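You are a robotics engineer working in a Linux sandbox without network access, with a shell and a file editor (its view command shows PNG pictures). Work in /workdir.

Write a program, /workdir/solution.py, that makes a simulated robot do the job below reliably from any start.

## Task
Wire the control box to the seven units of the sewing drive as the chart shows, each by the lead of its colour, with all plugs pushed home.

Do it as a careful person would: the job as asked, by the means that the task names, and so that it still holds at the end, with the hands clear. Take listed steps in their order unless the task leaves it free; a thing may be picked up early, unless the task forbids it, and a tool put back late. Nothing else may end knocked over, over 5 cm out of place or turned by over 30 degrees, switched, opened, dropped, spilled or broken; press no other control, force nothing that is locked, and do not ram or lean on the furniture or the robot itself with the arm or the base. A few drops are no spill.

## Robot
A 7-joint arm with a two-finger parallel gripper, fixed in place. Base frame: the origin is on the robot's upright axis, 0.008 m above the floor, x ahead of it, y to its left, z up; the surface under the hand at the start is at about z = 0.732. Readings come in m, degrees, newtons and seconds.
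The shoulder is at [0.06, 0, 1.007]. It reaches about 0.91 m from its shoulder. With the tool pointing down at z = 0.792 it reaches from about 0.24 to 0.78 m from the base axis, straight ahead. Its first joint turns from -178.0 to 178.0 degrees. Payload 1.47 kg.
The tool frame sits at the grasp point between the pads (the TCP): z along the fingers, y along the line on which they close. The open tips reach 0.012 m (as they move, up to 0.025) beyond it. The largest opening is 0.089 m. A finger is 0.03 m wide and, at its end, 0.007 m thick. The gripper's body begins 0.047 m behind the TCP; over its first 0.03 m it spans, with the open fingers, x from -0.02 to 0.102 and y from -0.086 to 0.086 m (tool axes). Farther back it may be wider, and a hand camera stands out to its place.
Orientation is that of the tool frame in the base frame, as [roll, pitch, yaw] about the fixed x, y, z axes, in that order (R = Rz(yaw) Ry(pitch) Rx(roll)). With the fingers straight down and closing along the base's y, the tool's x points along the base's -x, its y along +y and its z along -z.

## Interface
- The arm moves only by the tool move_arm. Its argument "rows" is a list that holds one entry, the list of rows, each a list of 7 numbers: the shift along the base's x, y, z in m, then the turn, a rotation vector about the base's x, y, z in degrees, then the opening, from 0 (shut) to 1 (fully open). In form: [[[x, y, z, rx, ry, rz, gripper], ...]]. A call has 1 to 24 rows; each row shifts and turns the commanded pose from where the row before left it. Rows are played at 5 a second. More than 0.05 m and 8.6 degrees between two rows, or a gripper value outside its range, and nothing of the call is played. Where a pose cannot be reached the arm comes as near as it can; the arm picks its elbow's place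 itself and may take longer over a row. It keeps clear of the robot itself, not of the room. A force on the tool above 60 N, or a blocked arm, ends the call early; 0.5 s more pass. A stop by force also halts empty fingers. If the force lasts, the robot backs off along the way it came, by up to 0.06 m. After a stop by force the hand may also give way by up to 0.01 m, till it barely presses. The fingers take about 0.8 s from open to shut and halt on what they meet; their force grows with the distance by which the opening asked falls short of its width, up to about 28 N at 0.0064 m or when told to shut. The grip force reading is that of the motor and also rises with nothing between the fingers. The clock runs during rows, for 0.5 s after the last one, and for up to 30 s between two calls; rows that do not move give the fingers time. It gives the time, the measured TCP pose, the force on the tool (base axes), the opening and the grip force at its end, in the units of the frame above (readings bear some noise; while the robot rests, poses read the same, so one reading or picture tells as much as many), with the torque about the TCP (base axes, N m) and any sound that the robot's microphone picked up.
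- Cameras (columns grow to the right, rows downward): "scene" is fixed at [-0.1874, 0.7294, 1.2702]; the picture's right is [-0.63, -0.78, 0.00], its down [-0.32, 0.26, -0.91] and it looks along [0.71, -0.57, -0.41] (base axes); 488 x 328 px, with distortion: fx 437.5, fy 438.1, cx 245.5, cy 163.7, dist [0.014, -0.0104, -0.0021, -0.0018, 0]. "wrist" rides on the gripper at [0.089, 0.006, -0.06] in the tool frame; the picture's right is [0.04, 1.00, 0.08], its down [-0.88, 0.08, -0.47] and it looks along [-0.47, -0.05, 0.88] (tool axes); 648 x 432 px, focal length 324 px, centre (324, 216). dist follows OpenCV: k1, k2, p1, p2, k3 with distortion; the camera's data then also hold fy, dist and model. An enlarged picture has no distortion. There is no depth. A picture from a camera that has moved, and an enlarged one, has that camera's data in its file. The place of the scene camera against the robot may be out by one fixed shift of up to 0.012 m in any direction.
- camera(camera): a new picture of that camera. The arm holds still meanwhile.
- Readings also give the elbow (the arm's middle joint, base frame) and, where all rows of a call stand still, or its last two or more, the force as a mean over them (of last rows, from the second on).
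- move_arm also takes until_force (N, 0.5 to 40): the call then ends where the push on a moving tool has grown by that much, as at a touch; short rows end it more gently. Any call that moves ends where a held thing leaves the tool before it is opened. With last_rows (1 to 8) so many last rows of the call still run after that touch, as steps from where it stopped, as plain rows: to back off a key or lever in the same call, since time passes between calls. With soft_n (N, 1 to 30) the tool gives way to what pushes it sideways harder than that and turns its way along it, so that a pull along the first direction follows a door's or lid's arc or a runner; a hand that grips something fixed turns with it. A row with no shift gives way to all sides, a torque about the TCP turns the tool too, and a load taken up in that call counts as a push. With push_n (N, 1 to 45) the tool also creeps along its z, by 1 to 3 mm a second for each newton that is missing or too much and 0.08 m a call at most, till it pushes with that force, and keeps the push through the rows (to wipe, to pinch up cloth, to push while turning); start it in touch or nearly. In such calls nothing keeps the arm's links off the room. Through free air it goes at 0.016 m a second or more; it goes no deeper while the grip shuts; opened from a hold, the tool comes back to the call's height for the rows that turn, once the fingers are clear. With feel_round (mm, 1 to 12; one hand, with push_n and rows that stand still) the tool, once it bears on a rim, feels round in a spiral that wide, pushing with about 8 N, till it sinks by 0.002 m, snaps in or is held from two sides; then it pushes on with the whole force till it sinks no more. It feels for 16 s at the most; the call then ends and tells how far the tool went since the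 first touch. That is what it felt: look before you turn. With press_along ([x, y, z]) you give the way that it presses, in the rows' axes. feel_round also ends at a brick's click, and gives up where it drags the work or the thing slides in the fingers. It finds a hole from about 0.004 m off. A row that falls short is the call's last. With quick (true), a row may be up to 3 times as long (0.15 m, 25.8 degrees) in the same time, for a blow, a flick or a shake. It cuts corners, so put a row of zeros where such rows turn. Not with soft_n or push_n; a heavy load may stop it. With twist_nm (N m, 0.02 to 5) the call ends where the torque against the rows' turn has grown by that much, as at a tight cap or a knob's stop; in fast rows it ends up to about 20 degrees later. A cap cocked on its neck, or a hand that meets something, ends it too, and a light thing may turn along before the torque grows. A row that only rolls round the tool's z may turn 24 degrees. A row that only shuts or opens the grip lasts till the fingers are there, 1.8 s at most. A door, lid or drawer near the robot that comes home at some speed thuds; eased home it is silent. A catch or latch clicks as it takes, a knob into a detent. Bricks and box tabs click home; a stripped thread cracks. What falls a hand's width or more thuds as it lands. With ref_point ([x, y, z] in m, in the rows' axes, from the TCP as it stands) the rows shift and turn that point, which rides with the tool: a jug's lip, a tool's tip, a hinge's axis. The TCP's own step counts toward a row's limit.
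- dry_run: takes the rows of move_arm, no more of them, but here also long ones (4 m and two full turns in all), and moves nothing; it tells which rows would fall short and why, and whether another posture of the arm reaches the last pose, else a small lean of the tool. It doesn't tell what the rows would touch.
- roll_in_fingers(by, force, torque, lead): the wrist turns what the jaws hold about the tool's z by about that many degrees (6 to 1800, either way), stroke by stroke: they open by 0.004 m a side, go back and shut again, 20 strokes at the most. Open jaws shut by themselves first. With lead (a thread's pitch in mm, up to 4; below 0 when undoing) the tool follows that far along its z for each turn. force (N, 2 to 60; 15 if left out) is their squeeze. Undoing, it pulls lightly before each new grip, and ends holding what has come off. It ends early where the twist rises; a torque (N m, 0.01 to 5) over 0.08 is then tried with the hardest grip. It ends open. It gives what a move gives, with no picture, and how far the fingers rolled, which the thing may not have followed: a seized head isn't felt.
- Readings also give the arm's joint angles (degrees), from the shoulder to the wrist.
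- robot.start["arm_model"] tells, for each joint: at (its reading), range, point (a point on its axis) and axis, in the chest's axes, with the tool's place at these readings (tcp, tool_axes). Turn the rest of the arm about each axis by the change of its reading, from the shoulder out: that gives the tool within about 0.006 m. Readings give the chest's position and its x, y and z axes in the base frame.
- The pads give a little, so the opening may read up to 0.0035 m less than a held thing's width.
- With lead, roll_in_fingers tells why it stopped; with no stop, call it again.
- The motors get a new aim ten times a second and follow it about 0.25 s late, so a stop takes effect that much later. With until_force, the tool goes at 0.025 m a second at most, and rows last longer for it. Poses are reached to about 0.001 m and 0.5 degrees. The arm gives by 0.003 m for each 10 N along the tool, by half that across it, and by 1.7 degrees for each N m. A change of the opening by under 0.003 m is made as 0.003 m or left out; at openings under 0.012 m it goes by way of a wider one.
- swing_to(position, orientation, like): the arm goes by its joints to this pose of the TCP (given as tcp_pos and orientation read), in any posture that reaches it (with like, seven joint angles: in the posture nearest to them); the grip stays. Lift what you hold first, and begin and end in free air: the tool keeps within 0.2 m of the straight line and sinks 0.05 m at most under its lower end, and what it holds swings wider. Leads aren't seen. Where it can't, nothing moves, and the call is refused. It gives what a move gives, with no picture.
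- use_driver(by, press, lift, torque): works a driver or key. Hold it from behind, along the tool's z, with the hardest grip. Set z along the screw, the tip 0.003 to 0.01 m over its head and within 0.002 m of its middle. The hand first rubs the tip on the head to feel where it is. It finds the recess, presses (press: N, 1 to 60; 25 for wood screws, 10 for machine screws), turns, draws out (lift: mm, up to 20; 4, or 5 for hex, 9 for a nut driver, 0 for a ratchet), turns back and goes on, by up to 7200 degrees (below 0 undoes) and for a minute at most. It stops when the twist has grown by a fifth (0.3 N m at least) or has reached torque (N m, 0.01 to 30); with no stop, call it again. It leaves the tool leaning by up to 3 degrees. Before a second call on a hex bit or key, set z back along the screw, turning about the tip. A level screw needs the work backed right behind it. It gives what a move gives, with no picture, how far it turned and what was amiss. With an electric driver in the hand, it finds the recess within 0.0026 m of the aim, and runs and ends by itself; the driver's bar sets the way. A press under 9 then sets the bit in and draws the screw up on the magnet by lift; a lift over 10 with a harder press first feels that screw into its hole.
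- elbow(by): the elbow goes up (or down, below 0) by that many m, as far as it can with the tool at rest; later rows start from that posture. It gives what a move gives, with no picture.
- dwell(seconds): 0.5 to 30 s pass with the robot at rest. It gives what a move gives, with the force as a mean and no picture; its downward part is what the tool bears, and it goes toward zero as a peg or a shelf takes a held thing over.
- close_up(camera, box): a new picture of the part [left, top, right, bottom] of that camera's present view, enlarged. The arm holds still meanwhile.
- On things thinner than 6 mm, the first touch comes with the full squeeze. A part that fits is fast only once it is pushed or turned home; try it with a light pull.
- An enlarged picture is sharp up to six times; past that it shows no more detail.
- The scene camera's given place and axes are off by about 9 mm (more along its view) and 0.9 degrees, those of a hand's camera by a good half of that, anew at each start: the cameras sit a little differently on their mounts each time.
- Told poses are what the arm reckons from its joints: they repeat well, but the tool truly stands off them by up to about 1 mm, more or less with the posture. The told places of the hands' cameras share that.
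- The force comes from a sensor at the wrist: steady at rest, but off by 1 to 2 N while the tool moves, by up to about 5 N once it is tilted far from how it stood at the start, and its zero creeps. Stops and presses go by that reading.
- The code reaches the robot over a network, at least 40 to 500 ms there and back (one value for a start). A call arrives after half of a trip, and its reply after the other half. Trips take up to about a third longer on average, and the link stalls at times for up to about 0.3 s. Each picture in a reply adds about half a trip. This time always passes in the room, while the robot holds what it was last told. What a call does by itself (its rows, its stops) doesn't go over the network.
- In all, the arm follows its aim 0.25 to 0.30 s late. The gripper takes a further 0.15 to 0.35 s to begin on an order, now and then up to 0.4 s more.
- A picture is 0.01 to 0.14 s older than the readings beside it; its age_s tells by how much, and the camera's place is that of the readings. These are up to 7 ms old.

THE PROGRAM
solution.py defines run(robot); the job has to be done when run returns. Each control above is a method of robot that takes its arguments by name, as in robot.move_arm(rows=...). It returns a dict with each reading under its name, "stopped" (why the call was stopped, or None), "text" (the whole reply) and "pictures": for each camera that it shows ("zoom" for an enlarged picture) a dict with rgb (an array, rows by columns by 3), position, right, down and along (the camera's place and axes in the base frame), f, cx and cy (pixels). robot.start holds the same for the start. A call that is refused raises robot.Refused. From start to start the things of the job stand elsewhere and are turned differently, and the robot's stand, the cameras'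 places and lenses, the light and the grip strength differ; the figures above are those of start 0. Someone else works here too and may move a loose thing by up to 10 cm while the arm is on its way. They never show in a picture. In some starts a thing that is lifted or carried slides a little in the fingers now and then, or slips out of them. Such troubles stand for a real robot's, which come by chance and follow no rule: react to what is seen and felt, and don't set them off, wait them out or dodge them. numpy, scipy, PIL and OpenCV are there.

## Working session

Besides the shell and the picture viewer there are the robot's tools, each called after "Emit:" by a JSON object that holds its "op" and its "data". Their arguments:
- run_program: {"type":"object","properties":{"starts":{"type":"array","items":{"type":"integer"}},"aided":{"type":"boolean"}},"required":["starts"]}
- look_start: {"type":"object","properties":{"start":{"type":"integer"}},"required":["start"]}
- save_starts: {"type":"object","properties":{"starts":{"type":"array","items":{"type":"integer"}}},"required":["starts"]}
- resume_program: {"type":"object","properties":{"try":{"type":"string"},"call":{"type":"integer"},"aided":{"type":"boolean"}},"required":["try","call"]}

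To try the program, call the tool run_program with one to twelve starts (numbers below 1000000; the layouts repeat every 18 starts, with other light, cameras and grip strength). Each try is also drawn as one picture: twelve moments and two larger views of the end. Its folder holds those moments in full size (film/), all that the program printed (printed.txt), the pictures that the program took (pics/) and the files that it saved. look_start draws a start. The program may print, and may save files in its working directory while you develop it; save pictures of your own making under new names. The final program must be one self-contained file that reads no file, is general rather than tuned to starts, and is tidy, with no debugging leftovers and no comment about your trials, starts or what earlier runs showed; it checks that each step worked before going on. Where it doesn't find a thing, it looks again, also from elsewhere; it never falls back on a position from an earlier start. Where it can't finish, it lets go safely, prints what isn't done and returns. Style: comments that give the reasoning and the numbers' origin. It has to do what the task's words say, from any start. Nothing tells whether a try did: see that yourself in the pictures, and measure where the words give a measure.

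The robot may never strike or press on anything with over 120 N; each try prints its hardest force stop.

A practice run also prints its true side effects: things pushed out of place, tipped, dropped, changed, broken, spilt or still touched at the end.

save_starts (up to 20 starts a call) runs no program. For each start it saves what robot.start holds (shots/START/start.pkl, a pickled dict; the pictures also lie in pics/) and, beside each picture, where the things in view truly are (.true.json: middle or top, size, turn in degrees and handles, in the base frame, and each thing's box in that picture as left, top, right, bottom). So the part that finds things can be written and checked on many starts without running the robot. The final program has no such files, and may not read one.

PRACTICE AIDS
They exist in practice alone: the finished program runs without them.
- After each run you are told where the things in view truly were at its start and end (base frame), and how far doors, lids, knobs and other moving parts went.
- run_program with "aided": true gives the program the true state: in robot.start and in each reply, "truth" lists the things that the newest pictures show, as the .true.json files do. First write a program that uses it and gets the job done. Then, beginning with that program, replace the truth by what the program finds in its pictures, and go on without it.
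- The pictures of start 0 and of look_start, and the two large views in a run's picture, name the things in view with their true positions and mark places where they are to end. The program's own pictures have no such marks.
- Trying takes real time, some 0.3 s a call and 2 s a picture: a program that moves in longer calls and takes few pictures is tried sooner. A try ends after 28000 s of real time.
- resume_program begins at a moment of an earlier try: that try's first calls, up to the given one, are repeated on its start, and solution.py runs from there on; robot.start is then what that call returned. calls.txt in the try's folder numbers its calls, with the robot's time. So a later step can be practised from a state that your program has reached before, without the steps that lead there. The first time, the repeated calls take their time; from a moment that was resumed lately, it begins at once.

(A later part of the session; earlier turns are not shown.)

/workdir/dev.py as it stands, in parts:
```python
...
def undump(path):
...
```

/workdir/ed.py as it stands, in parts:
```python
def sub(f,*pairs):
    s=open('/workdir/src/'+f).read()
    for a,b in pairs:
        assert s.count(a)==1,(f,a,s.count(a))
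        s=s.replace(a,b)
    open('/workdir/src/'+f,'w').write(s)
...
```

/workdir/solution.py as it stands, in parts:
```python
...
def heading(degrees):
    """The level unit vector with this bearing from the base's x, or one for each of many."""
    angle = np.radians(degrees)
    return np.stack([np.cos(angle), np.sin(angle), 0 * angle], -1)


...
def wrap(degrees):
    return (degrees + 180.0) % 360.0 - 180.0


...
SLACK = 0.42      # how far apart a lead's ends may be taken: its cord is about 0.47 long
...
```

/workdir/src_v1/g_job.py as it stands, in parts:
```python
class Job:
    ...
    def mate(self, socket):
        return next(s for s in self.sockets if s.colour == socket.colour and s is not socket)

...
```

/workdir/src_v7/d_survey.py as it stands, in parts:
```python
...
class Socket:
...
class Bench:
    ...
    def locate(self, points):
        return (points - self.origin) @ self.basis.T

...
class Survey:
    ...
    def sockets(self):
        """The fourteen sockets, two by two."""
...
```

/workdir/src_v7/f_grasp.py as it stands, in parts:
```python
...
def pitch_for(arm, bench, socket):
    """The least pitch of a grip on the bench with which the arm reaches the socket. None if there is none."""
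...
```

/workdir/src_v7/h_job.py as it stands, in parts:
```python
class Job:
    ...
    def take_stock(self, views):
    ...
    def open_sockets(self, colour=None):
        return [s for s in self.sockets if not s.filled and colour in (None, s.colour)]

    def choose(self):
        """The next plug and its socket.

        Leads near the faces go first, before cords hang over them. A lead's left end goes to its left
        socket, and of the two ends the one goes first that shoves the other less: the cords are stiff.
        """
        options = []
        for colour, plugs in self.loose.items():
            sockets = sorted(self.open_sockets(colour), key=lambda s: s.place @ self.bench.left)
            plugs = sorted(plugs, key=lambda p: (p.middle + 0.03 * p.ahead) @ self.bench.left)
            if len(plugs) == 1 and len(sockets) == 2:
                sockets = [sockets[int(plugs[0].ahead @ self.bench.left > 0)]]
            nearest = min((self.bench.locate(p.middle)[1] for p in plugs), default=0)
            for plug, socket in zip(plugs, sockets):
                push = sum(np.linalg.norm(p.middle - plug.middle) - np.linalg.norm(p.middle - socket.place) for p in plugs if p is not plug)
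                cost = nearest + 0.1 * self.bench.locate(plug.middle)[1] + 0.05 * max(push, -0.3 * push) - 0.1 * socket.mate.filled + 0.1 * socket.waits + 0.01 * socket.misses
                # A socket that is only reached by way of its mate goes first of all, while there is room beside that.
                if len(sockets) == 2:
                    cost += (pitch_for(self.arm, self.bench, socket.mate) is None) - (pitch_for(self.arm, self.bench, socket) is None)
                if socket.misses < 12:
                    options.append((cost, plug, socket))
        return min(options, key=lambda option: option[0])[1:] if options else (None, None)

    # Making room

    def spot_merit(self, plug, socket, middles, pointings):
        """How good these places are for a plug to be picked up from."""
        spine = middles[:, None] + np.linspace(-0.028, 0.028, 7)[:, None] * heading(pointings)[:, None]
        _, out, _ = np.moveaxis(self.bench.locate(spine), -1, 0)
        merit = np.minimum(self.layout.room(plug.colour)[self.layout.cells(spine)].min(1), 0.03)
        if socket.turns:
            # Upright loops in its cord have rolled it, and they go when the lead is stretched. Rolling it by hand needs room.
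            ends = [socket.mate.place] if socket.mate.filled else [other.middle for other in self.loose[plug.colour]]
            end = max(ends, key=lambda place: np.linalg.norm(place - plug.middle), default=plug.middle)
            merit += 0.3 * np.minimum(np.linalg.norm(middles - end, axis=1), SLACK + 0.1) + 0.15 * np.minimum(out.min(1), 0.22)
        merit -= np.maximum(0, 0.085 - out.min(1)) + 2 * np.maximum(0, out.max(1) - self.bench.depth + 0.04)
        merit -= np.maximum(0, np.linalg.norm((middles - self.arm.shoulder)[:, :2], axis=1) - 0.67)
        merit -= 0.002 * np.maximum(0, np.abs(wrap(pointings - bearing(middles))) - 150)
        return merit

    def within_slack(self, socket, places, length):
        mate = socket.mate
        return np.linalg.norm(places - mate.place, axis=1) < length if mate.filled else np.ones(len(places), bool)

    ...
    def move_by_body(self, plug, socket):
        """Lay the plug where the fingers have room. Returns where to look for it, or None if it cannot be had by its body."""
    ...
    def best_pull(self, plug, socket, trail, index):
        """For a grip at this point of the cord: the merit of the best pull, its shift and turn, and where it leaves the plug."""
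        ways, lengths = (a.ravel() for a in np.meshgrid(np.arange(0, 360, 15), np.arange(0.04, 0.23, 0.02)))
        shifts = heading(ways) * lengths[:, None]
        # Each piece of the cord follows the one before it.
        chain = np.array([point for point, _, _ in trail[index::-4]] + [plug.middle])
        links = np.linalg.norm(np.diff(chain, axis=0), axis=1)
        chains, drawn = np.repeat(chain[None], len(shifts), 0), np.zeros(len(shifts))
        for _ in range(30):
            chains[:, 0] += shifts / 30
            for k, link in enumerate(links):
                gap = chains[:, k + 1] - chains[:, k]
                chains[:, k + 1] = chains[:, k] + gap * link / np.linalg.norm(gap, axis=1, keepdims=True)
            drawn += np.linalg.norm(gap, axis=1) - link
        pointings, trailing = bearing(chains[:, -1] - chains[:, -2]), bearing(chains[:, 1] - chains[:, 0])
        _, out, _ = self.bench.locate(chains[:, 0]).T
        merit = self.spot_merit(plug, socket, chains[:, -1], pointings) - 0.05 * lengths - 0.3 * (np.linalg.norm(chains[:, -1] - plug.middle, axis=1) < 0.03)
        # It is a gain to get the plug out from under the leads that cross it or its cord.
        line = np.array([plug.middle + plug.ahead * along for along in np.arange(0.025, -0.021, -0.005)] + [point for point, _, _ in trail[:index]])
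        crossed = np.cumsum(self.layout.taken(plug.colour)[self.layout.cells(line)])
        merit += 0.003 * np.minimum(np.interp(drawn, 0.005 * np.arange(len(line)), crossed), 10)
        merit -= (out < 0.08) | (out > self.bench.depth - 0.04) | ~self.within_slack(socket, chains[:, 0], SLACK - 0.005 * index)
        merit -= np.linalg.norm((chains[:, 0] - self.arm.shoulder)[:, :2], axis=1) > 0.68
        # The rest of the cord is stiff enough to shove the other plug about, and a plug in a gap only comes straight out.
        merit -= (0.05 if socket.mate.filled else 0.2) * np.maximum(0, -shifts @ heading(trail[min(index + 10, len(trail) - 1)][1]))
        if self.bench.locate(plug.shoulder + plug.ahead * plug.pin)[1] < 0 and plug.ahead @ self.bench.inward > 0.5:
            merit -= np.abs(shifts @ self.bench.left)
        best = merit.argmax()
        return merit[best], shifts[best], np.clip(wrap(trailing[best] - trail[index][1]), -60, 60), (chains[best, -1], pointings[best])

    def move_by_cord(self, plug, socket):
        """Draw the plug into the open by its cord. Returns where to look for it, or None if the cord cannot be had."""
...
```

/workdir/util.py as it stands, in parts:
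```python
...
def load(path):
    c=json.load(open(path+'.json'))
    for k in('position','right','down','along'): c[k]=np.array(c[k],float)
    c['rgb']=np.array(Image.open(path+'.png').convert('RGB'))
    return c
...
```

View /workdir/v/m.png

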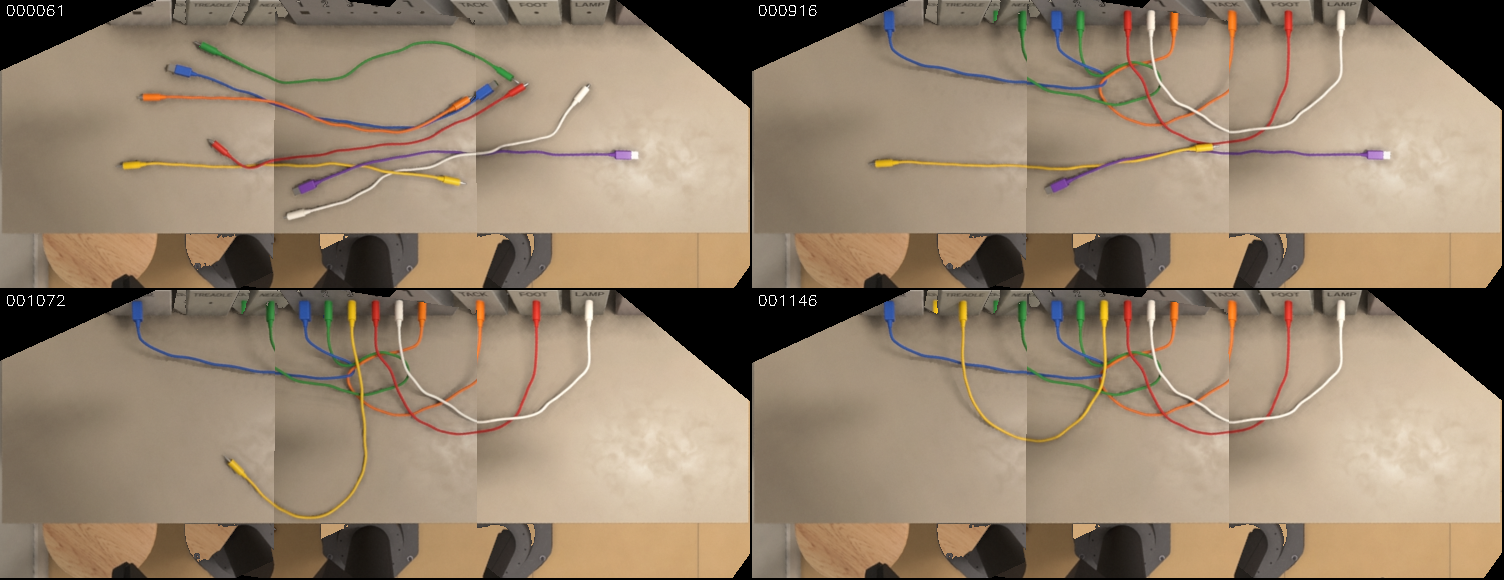

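```bash
cd /workdir && cat > /tmp/e.py <<'EOF'
from ed import *
sub('h_job.py',
('''    def spot_merit(self, plug, socket, middles, pointings):
''','''    def past_edge(self, colour, places, pointings):
        """How much too near the bench's edge a lead is laid at these places, pointing these ways.

        Its stiff cord runs on straight for about 0.08 and sweeps other leads before it. One with neither end plugged in would fall.
        """
        others_loose = any(s.colour != colour and not s.mate.filled for s in self.open_sockets())
        out = self.bench.locate(places)[:, 1] + np.maximum(0.04, 0.08 * heading(pointings) @ self.bench.inward)
        return np.maximum(0, out + 0.055 * others_loose - self.bench.depth)

    def spot_merit(self, plug, socket, middles, pointings):
'''),
('''        merit -= np.maximum(0, 0.085 - out.min(1)) + 2 * np.maximum(0, out.max(1) - self.bench.depth + 0.04)
''','''        merit -= np.maximum(0, 0.085 - out.min(1)) + 2 * np.maximum(0, out.max(1) - self.bench.depth + 0.04)
        merit -= self.past_edge(plug.colour, middles, pointings)
'''),
('''        _, out, _ = self.bench.locate(chains[:, 0]).T
''','''        turns = np.clip(wrap(trailing - trail[index][1]), -60, 60)
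'''),
('''        merit -= (out < 0.08) | (out > self.bench.depth - 0.04) | ~self.within_slack(socket, chains[:, 0], SLACK - 0.005 * index)
''','''        merit -= (self.bench.locate(chains[:, 0])[:, 1] < 0.08) | ~self.within_slack(socket, chains[:, 0], SLACK - 0.005 * index)
        merit -= self.past_edge(plug.colour, chains[:, 0], trail[index][1] + turns) > 0
'''),
('''        return merit[best], shifts[best], np.clip(wrap(trailing[best] - trail[index][1]), -60, 60), (chains[best, -1], pointings[best])
''','''        return merit[best], shifts[best], turns[best], (chains[best, -1], pointings[best])
'''),
)
EOF
python3 -c "import sys;sys.path.insert(0,'.');exec(open('/tmp/e.py').read())" && ./build.sh && python3 -c "import ast;ast.parse(open('solution.py').read())" && cat src/d_survey.py && cat dev.py
```

```text
class Trouble(Exception):
    """Something that the job cannot go on without was not found."""


class Socket:
    def __init__(self, name, place, colour, kind, outward):
        self.name, self.place, self.colour, self.kind = name, place, colour, kind
        self.outward = outward   # 1 to the left of the arm's shoulder, -1 to its right
        self.mate, self.filled, self.half_in = None, False, None
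        self.empty = False   # felt to be so: a plug on the bench below can look as if it were half in
        self.misses = self.waits = 0   # attempts that failed, in all and since any socket was last filled
        # How often its plug was found not home, on its narrow side, and with a cord under the fingers.
        self.doubts = self.turns = self.stumbles = 0


class Bench:
    """The row of sockets. Bench coordinates run from port 4: to the left, out from the faces, up from the top."""

    def __init__(self, ports, others=()):
        ends = others if len(others) > 1 else ports
        self.left = unit((ends[0] - ends[-1]) * (1, 1, 0))
        self.inward = np.cross(self.left, UP)
        self.facing = bearing(self.inward)
        # Housings and plugs vary in size together. Their measures are given for ports 34.4 mm apart.
        self.size = float(np.clip(np.linalg.norm(ports[0] - ports[-1]) / (6 * 0.0344), 0.93, 1.07))
        self.socket_height = 0.0435 * self.size
        self.origin = ports.mean(0) - UP * self.socket_height
        self.basis = np.stack([self.left, -self.inward, UP])
        self.depth = 0.25   # out to the front edge, till that has been seen
        self.plugged = []   # how far to the left the sockets are that have a plug in

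    def at(self, *where):
        return self.origin + np.stack(np.broadcast_arrays(*where), -1) @ self.basis

    def locate(self, points):
        return (points - self.origin) @ self.basis.T

    def find_edge(self, views):
        """The front edge is the one change of colour that runs the whole length of the bench. A median wipes out the cords."""
        out = np.arange(0.2, 0.5, 0.001)
        grid = self.at(np.arange(-0.4, 0.4, 0.004)[None], out[:, None], 0)
        steps = []
        for view in views:
            picture, shown = np.log(ndimage.median_filter(view.sample(grid), (31, 1, 1)) + 8.0), view.shows(grid, 3)
            steps.append(np.ma.array(np.linalg.norm(picture[4:] - picture[:-4], axis=2), mask=~(shown[4:] & shown[:-4])))
        steps = np.ma.hstack(steps)
        self.depth = float(out[2 + np.argmax(np.ma.median(steps, axis=1).filled(0) * (steps.count(1) > 100))])


class Survey:
    """Finds the box and the units, and measures how the hand's camera really sits on its mount."""

    def __init__(self, arm):
        self.arm = arm
        # The faces are seen with the camera on the robot's side of the hand, which is the wrist's limit
        # either way round. The survey starts near the nearer limit and ends near the other.
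        self.way = 1 if arm.side > bearing(arm.place) else -1
        self.shots, self.charts = [], []
        self.bench = self.landmarks = self.wiring = None

    def shoot(self, target, distance, twist, pitch, zoom):
        self.arm.aim_camera(target, distance, twist, pitch)
        view = self.arm.look(target, zoom)
        view.marks, view.areas = dark_marks(view, np.linalg.norm(target - view.place))
        view.pairs = np.zeros(0, int), np.zeros(0, int)
        self.shots.append(view)
        return view

    def find_box_roughly(self):
        view, first = self.arm.first_view, bearing(self.arm.place)
        height = 0.81   # of the digits, on a bench about 0.735 high
        for step in (0, 35, -35, 70, -70, 18, -18, 52, -52, None):
            marks, _ = dark_marks(view, 0.38)
            rows = rows_of_seven(view, marks, height)
            if rows:
                row = np.mean([view.on_plane(marks[r], UP * height) for r in rows], 0)
                self.bench = Bench(row - UP * 0.025)
                return
            if step is not None:
                self.arm.aim_camera(heading(first + step) * 0.64 + UP * 0.78, 0.42, self.way * 160, 40)
                view = self.arm.look()
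        raise Trouble("the control box was not found")

    def face_box(self, way, wanted):
        """Pictures that show the sockets and both rows of digits. Far and near ones together give the scale."""
        for distance, twist, pitch in ((0.36, 160, 45), (0.24, 160, 48), (0.3, 145, 40), (0.27, 165, 52), (0.38, 140, 50), (0.32, 165, 38)):
            middle = self.bench.at(0, 0, 0.06)
            view = self.shoot(middle, distance, way * twist, pitch, distance / 0.22)
            rows = rows_of_seven(view, view.marks, middle[2])
            rows.sort(key=lambda row: -self.bench.locate(view.on_plane(view.marks[row], middle))[:, 1].mean())
            log("box rows", len(rows))  # DEV
            if len(rows) == 3:
                view.pairs = np.arange(21), np.concatenate(rows)
                if self.landmarks is None:
                    # First guess: the three rows at their usual heights over the bench.
                    self.landmarks = np.vstack([view.on_plane(view.marks[row], self.bench.at(0, 0, up)) for row, up in zip(rows, (0.043, 0.067, 0.081))])
                    self.bench = Bench(self.landmarks[:7])
                wanted -= 1
                if wanted == 0:
                    return
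        raise Trouble("the control box's ports were not made out")

    def circle_box(self):
        """Look at the box's top with the hand turned all ways: the mount's error turns with it, the box does not."""
        top, wanted = self.landmarks[17], 3
        for twist, distance in ((70, 0.28), (0, 0.17), (-70, 0.28), (-45, 0.3), (0, 0.24), (45, 0.3)):
            view = self.shoot(top + heading(bearing(top) + self.way * twist) * abs(twist) * 4e-4, distance, self.way * twist, None, 1.05)
            rows = rows_of_seven(view, view.marks, top[2])
            misses = [np.linalg.norm(view.on_plane(view.marks[row], top).mean(0) - top) for row in rows]
            log("circle", np.array(misses))  # DEV
            if min(misses, default=1.0) < 0.045:
                view.pairs = np.arange(14, 21), rows[np.argmin(misses)]
                wanted -= 1
                if wanted == 0:
                    return
        raise Trouble("the camera could not be checked against the control box")

    def pair_by_place(self, gate):
        for view in self.shots:
            miss = np.linalg.norm(view.pixel(self.landmarks)[:, None] - view.marks[None], axis=2)
            reach = gate * view.f / np.linalg.norm(self.landmarks - view.place, axis=1)
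            on_top = (np.arange(len(self.landmarks)) // 7) == 2
            faced = (self.bench.locate(view.place)[1] > 0.05) | on_top
            near = np.flatnonzero(faced & (miss.min(1, initial=1e9) < reach))
            view.pairs = near, np.array([miss[k].argmin() for k in near], int)

    def adjust(self, top=None):
        """Fit the mount's error and the landmarks to all pictures, and to the bench's height once that is felt."""
        def misfit(x):
            points, parts = x[6:].reshape(-1, 3), []
            for view in self.shots:
                seen, marks = points[view.pairs[0]], view.marks[view.pairs[1]]
                parts.append((view.correct(x[:6]).pixel(seen) - marks) / view.f * np.linalg.norm(seen - view.place, axis=1)[:, None])
            # All sockets stand in one level line, to about half a millimetre.
            sockets = self.bench.locate(np.vstack([points[:7], points[21:]]))
            _, out, up = (sockets - sockets.mean(0)).T
            line = np.concatenate([up, out - np.polyval(np.polyfit(sockets[:, 0], out, 1), sockets[:, 0])])
            if top is not None:
                line = np.append(line, 4 * (points[:7, 2].mean() - top - self.bench.socket_height))
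            # Errors in units of the arm's own scatter, 0.2 mm, and weak ties to the values so far.
            return np.concatenate([np.vstack(parts).ravel() / 2e-4, line / 3e-4, x[:6] / 0.01, (points - self.landmarks).ravel() / 0.03])

        fit = least_squares(misfit, np.concatenate([self.arm.fix, self.landmarks.ravel()]), x_scale=1e-3, ftol=1e-5)
        fit = least_squares(misfit, fit.x, loss="soft_l1", x_scale=1e-3, ftol=1e-5)
        self.arm.fix, self.landmarks = fit.x[:6], fit.x[6:].reshape(-1, 3)
        log("adjust", [len(v.pairs[0]) for v in self.shots], self.arm.fix * 1e3, float(np.sqrt(np.mean(fit.fun ** 2))))  # DEV
        for view in self.shots + self.charts:
            view.correct(self.arm.fix)
        self.bench = Bench(self.landmarks[:7], self.landmarks[21:])

    def face_area(self, view, index, place):
        """The true area of a mark on a front face."""
        ray = view.ray(view.marks[index])
        return view.areas[index] * (np.linalg.norm(place - view.place) / view.f) ** 2 * (ray @ view.axes[:, 2]) ** 3 / abs(ray @ self.bench.inward)

    def unit_holes(self):
        """Marks beside the box that two pictures both put at the sockets' height and in the line of the faces."""
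        level = self.landmarks[:7].mean(0)
        found = []
        for view in self.shots:
            places = view.on_plane(view.marks, level)
            left, out, _ = self.bench.locate(places).T
            frontal = view.ray(view.marks) @ self.bench.inward > 0.4
            for k in np.flatnonzero(frontal & (np.abs(out) < 0.008) & (np.abs(left) > 0.14) & (np.abs(left) < 0.6)):
                if 7e-6 < self.face_area(view, k, places[k]) < 170e-6:
                    found.append((view, places[k]))
        holes = []
        for view, place in found:
            same = [p for v, p in found if np.linalg.norm(p - place) < 0.0018]
            if len(same) >= 2:
                holes.append((len(same), np.mean(same, 0)))
        kept = []
        for _, place in sorted(holes, key=lambda hole: -hole[0]):
            if all(np.linalg.norm(place - other) > 0.04 for other in kept):
                kept.append(place)
        return sorted(kept, key=lambda place: -self.bench.locate(place)[0])

    def shoot_units(self, way, pitch=46, farther=0.0):
        """Two pictures of the units on one side of the box (1 for the left, -1 for the right)."""
        for left, distance, zoom, more in ((0.27, 0.33, 1.35, -4), (0.31, 0.25, 1.05, 4)):
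            target = self.bench.at(way * (left + farther), 0, 0.045)
            # The camera's tilt, turned sideways, makes up for the angle between the arm and the faces.
            aslant = np.clip(way * wrap(bearing(target) - self.bench.facing), 15, 45)
            self.shoot(target, distance, way * (180 - aslant), pitch + more, zoom)

    def shoot_chart(self, way, distance=0.42, pitch=52):
        middle = self.bench.at(0, -0.2, 0.15)
        self.arm.aim_camera(middle, distance, way * 160, pitch)
        self.charts.append(self.arm.look(middle, distance / 0.3))

    def sightings(self, place):
        """The pictures that show a mark at this place on a front face, the most telling first."""
        seen = []
        for view in self.shots:
            miss = np.linalg.norm(view.marks - view.pixel(place), axis=1)
            detail = view.f / np.linalg.norm(place - view.place)
            square_on = unit(place - view.place) @ self.bench.inward
            if square_on > 0.4 and miss.min(initial=1e9) < 0.001 * detail:
                seen.append((detail * square_on, view, self.face_area(view, miss.argmin(), place)))
        return sorted(seen, key=lambda s: -s[0])

    def hole_area(self, place):
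        return float(np.median([area for _, _, area in self.sightings(place)[:3]] or [np.nan]))

    def label(self, place):
        """The print over a socket, square on, at half a millimetre a pixel. None if no picture has all of it."""
        grid = place - np.arange(-0.032, 0.032, 0.0005)[None, :, None] * self.bench.left + np.arange(0.034, 0.009, -0.0005)[:, None, None] * UP
        return next((darkness(view.sample(grid), 5) for _, view, _ in self.sightings(place) if view.shows(grid).all()), None)

    def read_chart(self):
        """For each port, its lead's colour and the landmark of its unit's socket. None unless the reading is sure."""
        labels = {k: self.label(self.landmarks[k]) for k in range(21, len(self.landmarks))}
        units = [k for k, label in labels.items() if label is not None]
        for chart in self.charts[::-1] if len(units) >= 7 else ():
            rows = chart_rows(chart, self.bench)
            if rows:
                alike = np.array([[likeness(word, labels[k]) for k in units] for _, word in rows])
                lines, picks = linear_sum_assignment(-alike)
                log("chart", [name for name, _ in rows], picks, alike[lines, picks].round(2))  # DEV
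                # The same word scores about 0.9 and another one under 0.7. Six sure names leave the seventh.
                if np.sum(alike[lines, picks] > 0.75) >= (6 if len(units) == 7 else 7):
                    return [(colour, units[pick]) for (colour, _), pick in zip(rows, picks)]
        return None

    def run(self):
        self.find_box_roughly()
        self.face_box(self.way, 2)
        self.shoot_chart(self.way)
        self.shoot_units(self.way)
        self.circle_box()
        self.face_box(-self.way, 1)
        self.shoot_units(-self.way)
        self.adjust()
        self.pair_by_place(0.0025)
        self.adjust()
        for again in ((40, 0.06, 0.45), (52, -0.04, 0.38), (44, 0.12, 0.42), None):
            self.landmarks = np.vstack([self.landmarks[:21], *self.unit_holes()])
            self.pair_by_place(0.0015)
            self.adjust()
            self.wiring = self.read_chart()
            if self.wiring:
                dump("survey", (self.shots, self.charts, self.landmarks, self.bench))  # DEV
                return
            if again:
                pitch, farther, distance = again
                for way in (self.way, -self.way):
                    self.shoot_units(way, pitch, farther)
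                    self.shoot_chart(way, distance, pitch + 8)
        raise Trouble("the chart could not be matched with the units' labels")

    def sockets(self):
        """The fourteen sockets, two by two."""
        sockets = []
        for port, (colour, other) in enumerate(self.wiring):
            # The three kinds of hole measure about 14, 29 and 115 square millimetres.
            area = np.nanmean([self.hole_area(self.landmarks[k]) for k in (port, other)])
            kind = "jack" if area < 21e-6 else "barrel" if area < 58e-6 else "flat"
            for name, place in ((f"port {port + 1}", self.landmarks[port]), (f"the unit for port {port + 1}", self.landmarks[other])):
                sockets.append(Socket(name, place, colour, kind, np.sign((place - self.arm.shoulder) @ self.bench.left)))
            sockets[-1].mate, sockets[-2].mate = sockets[-2:]
        return sockets
import glob,pickle,sys,time
for _f in sorted(glob.glob('/workdir/src/*.py')): exec(compile(open(_f).read(),_f,'exec'))
from PIL import Image
np.set_printoptions(precision=4,suppress=True,linewidth=170)
def log(*a): print(*[np.round(x,4).tolist() if isinstance(x,np.ndarray) else round(float(x),4) if isinstance(x,float) else x for x in a])
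def dump(*a): pass
def undump(path):
    def conv(o):
        if isinstance(o,list): return [conv(a) for a in o]
        if isinstance(o,dict):
            d={k:conv(a) for k,a in o.items() if k!='__c'}
            if '__c' in o:
                x=object.__new__(globals()[o['__c']]);x.__dict__.update(d);return x
            return d
        return o
    return conv(pickle.load(open(path,'rb')))
def grid(ims,cols,out='v/m.png',scale=1):
    ims=[np.clip(i,0,255).astype(np.uint8) for i in ims];ims=[np.dstack([i]*3) if i.ndim==2 else i for i in ims]
    if scale!=1: ims=[cv2.resize(i,None,fx=scale,fy=scale,interpolation=cv2.INTER_AREA if scale<1 else cv2.INTER_CUBIC) for i in ims]
    h=max(i.shape[0] for i in ims)+2;w=max(i.shape[1] for i in ims)+2
    W=np.zeros((h*((len(ims)+cols-1)//cols),w*cols,3),np.uint8)
    for k,i in enumerate(ims): W[k//cols*h:k//cols*h+i.shape[0],k%cols*w:k%cols*w+i.shape[1]]=i
    Image.fromarray(W).save('/workdir/'+out)
```

```bash
cd /workdir && ls shots | head -30; cat > t50.py <<'EOF'
exec(open('dev.py').read())
import types
def mkjob(r,t,start=0):
    f=min(glob.glob(f'runs/{r}/stock*.pkl'),key=lambda f:abs(int(f[-10:-4])-float(t)))
    views,bench,pal,S=undump(f)
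    robot=types.SimpleNamespace(start=pickle.load(open(f'shots/{start}/start.pkl','rb')))
    job=Job(robot);job.bench,job.palette=bench,pal
    for n,p,c,k,fl in S:
        s=Socket(n,p,c,k,np.sign((p-job.arm.shoulder)@bench.left));s.filled=fl;job.sockets.append(s)
    for a,b in zip(job.sockets[::2],job.sockets[1::2]): a.mate,b.mate=b,a
    job.check_seated=lambda *a:None
    job.relocate=lambda *a:True
    job.take_stock(views)
    return job
if __name__=='__main__':
    job=mkjob('044_start78',916,6)
    plug,socket=job.choose()
    print(socket.name,socket.colour)
    job.move_by_cord(plug,socket);job.move_by_body(plug,socket)
EOF
python3 t50.py
```

```text
0
1
10
11
12
13
14
15
16
17
18
2
3
36
4
5
6
7
8
9
stock {'yellow': [(-0.12, 0.196, -86, 0.92), (0.389, 0.22, 95, 0.66)], 'purple': [(0.108, 0.255, 115, 0.98), (-0.394, 0.207, -92, 0.93)]}
port 3 yellow
by cord [-0.0735, 0.2018, 0.0022] [-0.1618, -0.1176, 0.0] [-0.1981, 0.1123, 0.006] -60.0 0.0186 0.0012
by body 136 136 0.0 [-0.1287, 0.2347, 0.006] -20.0 0.0262
```

```bash
cd /workdir && sed -i 's/out + 0.055 \* others_loose/out + 0.04 * others_loose/' src/h_job.py && python3 t50.py && cat > /tmp/e.py <<'EOF'
from ed import *
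sub('h_job.py',
('''                # A socket that is only reached by way of its mate goes first of all, while there is room beside that.
                if len(sockets) == 2:
                    cost += (pitch_for(self.arm, self.bench, socket.mate) is None) - (pitch_for(self.arm, self.bench, socket) is None)
''','''                if len(sockets) == 2:
                    # A socket that is only reached by way of its mate goes first of all, while there is room beside that.
                    cost += (pitch_for(self.arm, self.bench, socket.mate) is None) - (pitch_for(self.arm, self.bench, socket) is None)
                    # A lead whose other end hangs over the edge is made fast before it can slide off.
                    cost -= 0.3 * any(self.bench.locate(p.middle)[1] > self.bench.depth - 0.005 for p in plugs if p is not plug)
'''))
EOF
python3 -c "import sys;sys.path.insert(0,'.');exec(open('/tmp/e.py').read())" && ./build.sh && python3 t50.py
```

```text
stock {'yellow': [(-0.12, 0.196, -86, 0.92), (0.389, 0.22, 95, 0.66)], 'purple': [(0.108, 0.255, 115, 0.98), (-0.394, 0.207, -92, 0.93)]}
port 3 yellow
by cord [-0.0735, 0.2018, 0.0022] [-0.1618, -0.1176, 0.0] [-0.1981, 0.1123, 0.006] -60.0 0.0186 0.0012
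by body 136 136 0.0 [-0.1287, 0.2347, 0.006] -20.0 0.0262
stock {'yellow': [(-0.12, 0.196, -86, 0.92), (0.389, 0.22, 95, 0.66)], 'purple': [(0.108, 0.255, 115, 0.98), (-0.394, 0.207, -92, 0.93)]}
port 3 yellow
by cord [-0.0735, 0.2018, 0.0022] [-0.1618, -0.1176, 0.0] [-0.1981, 0.1123, 0.006] -60.0 0.0186 0.0012
by body 136 136 0.0 [-0.1287, 0.2347, 0.006] -20.0 0.0262
```

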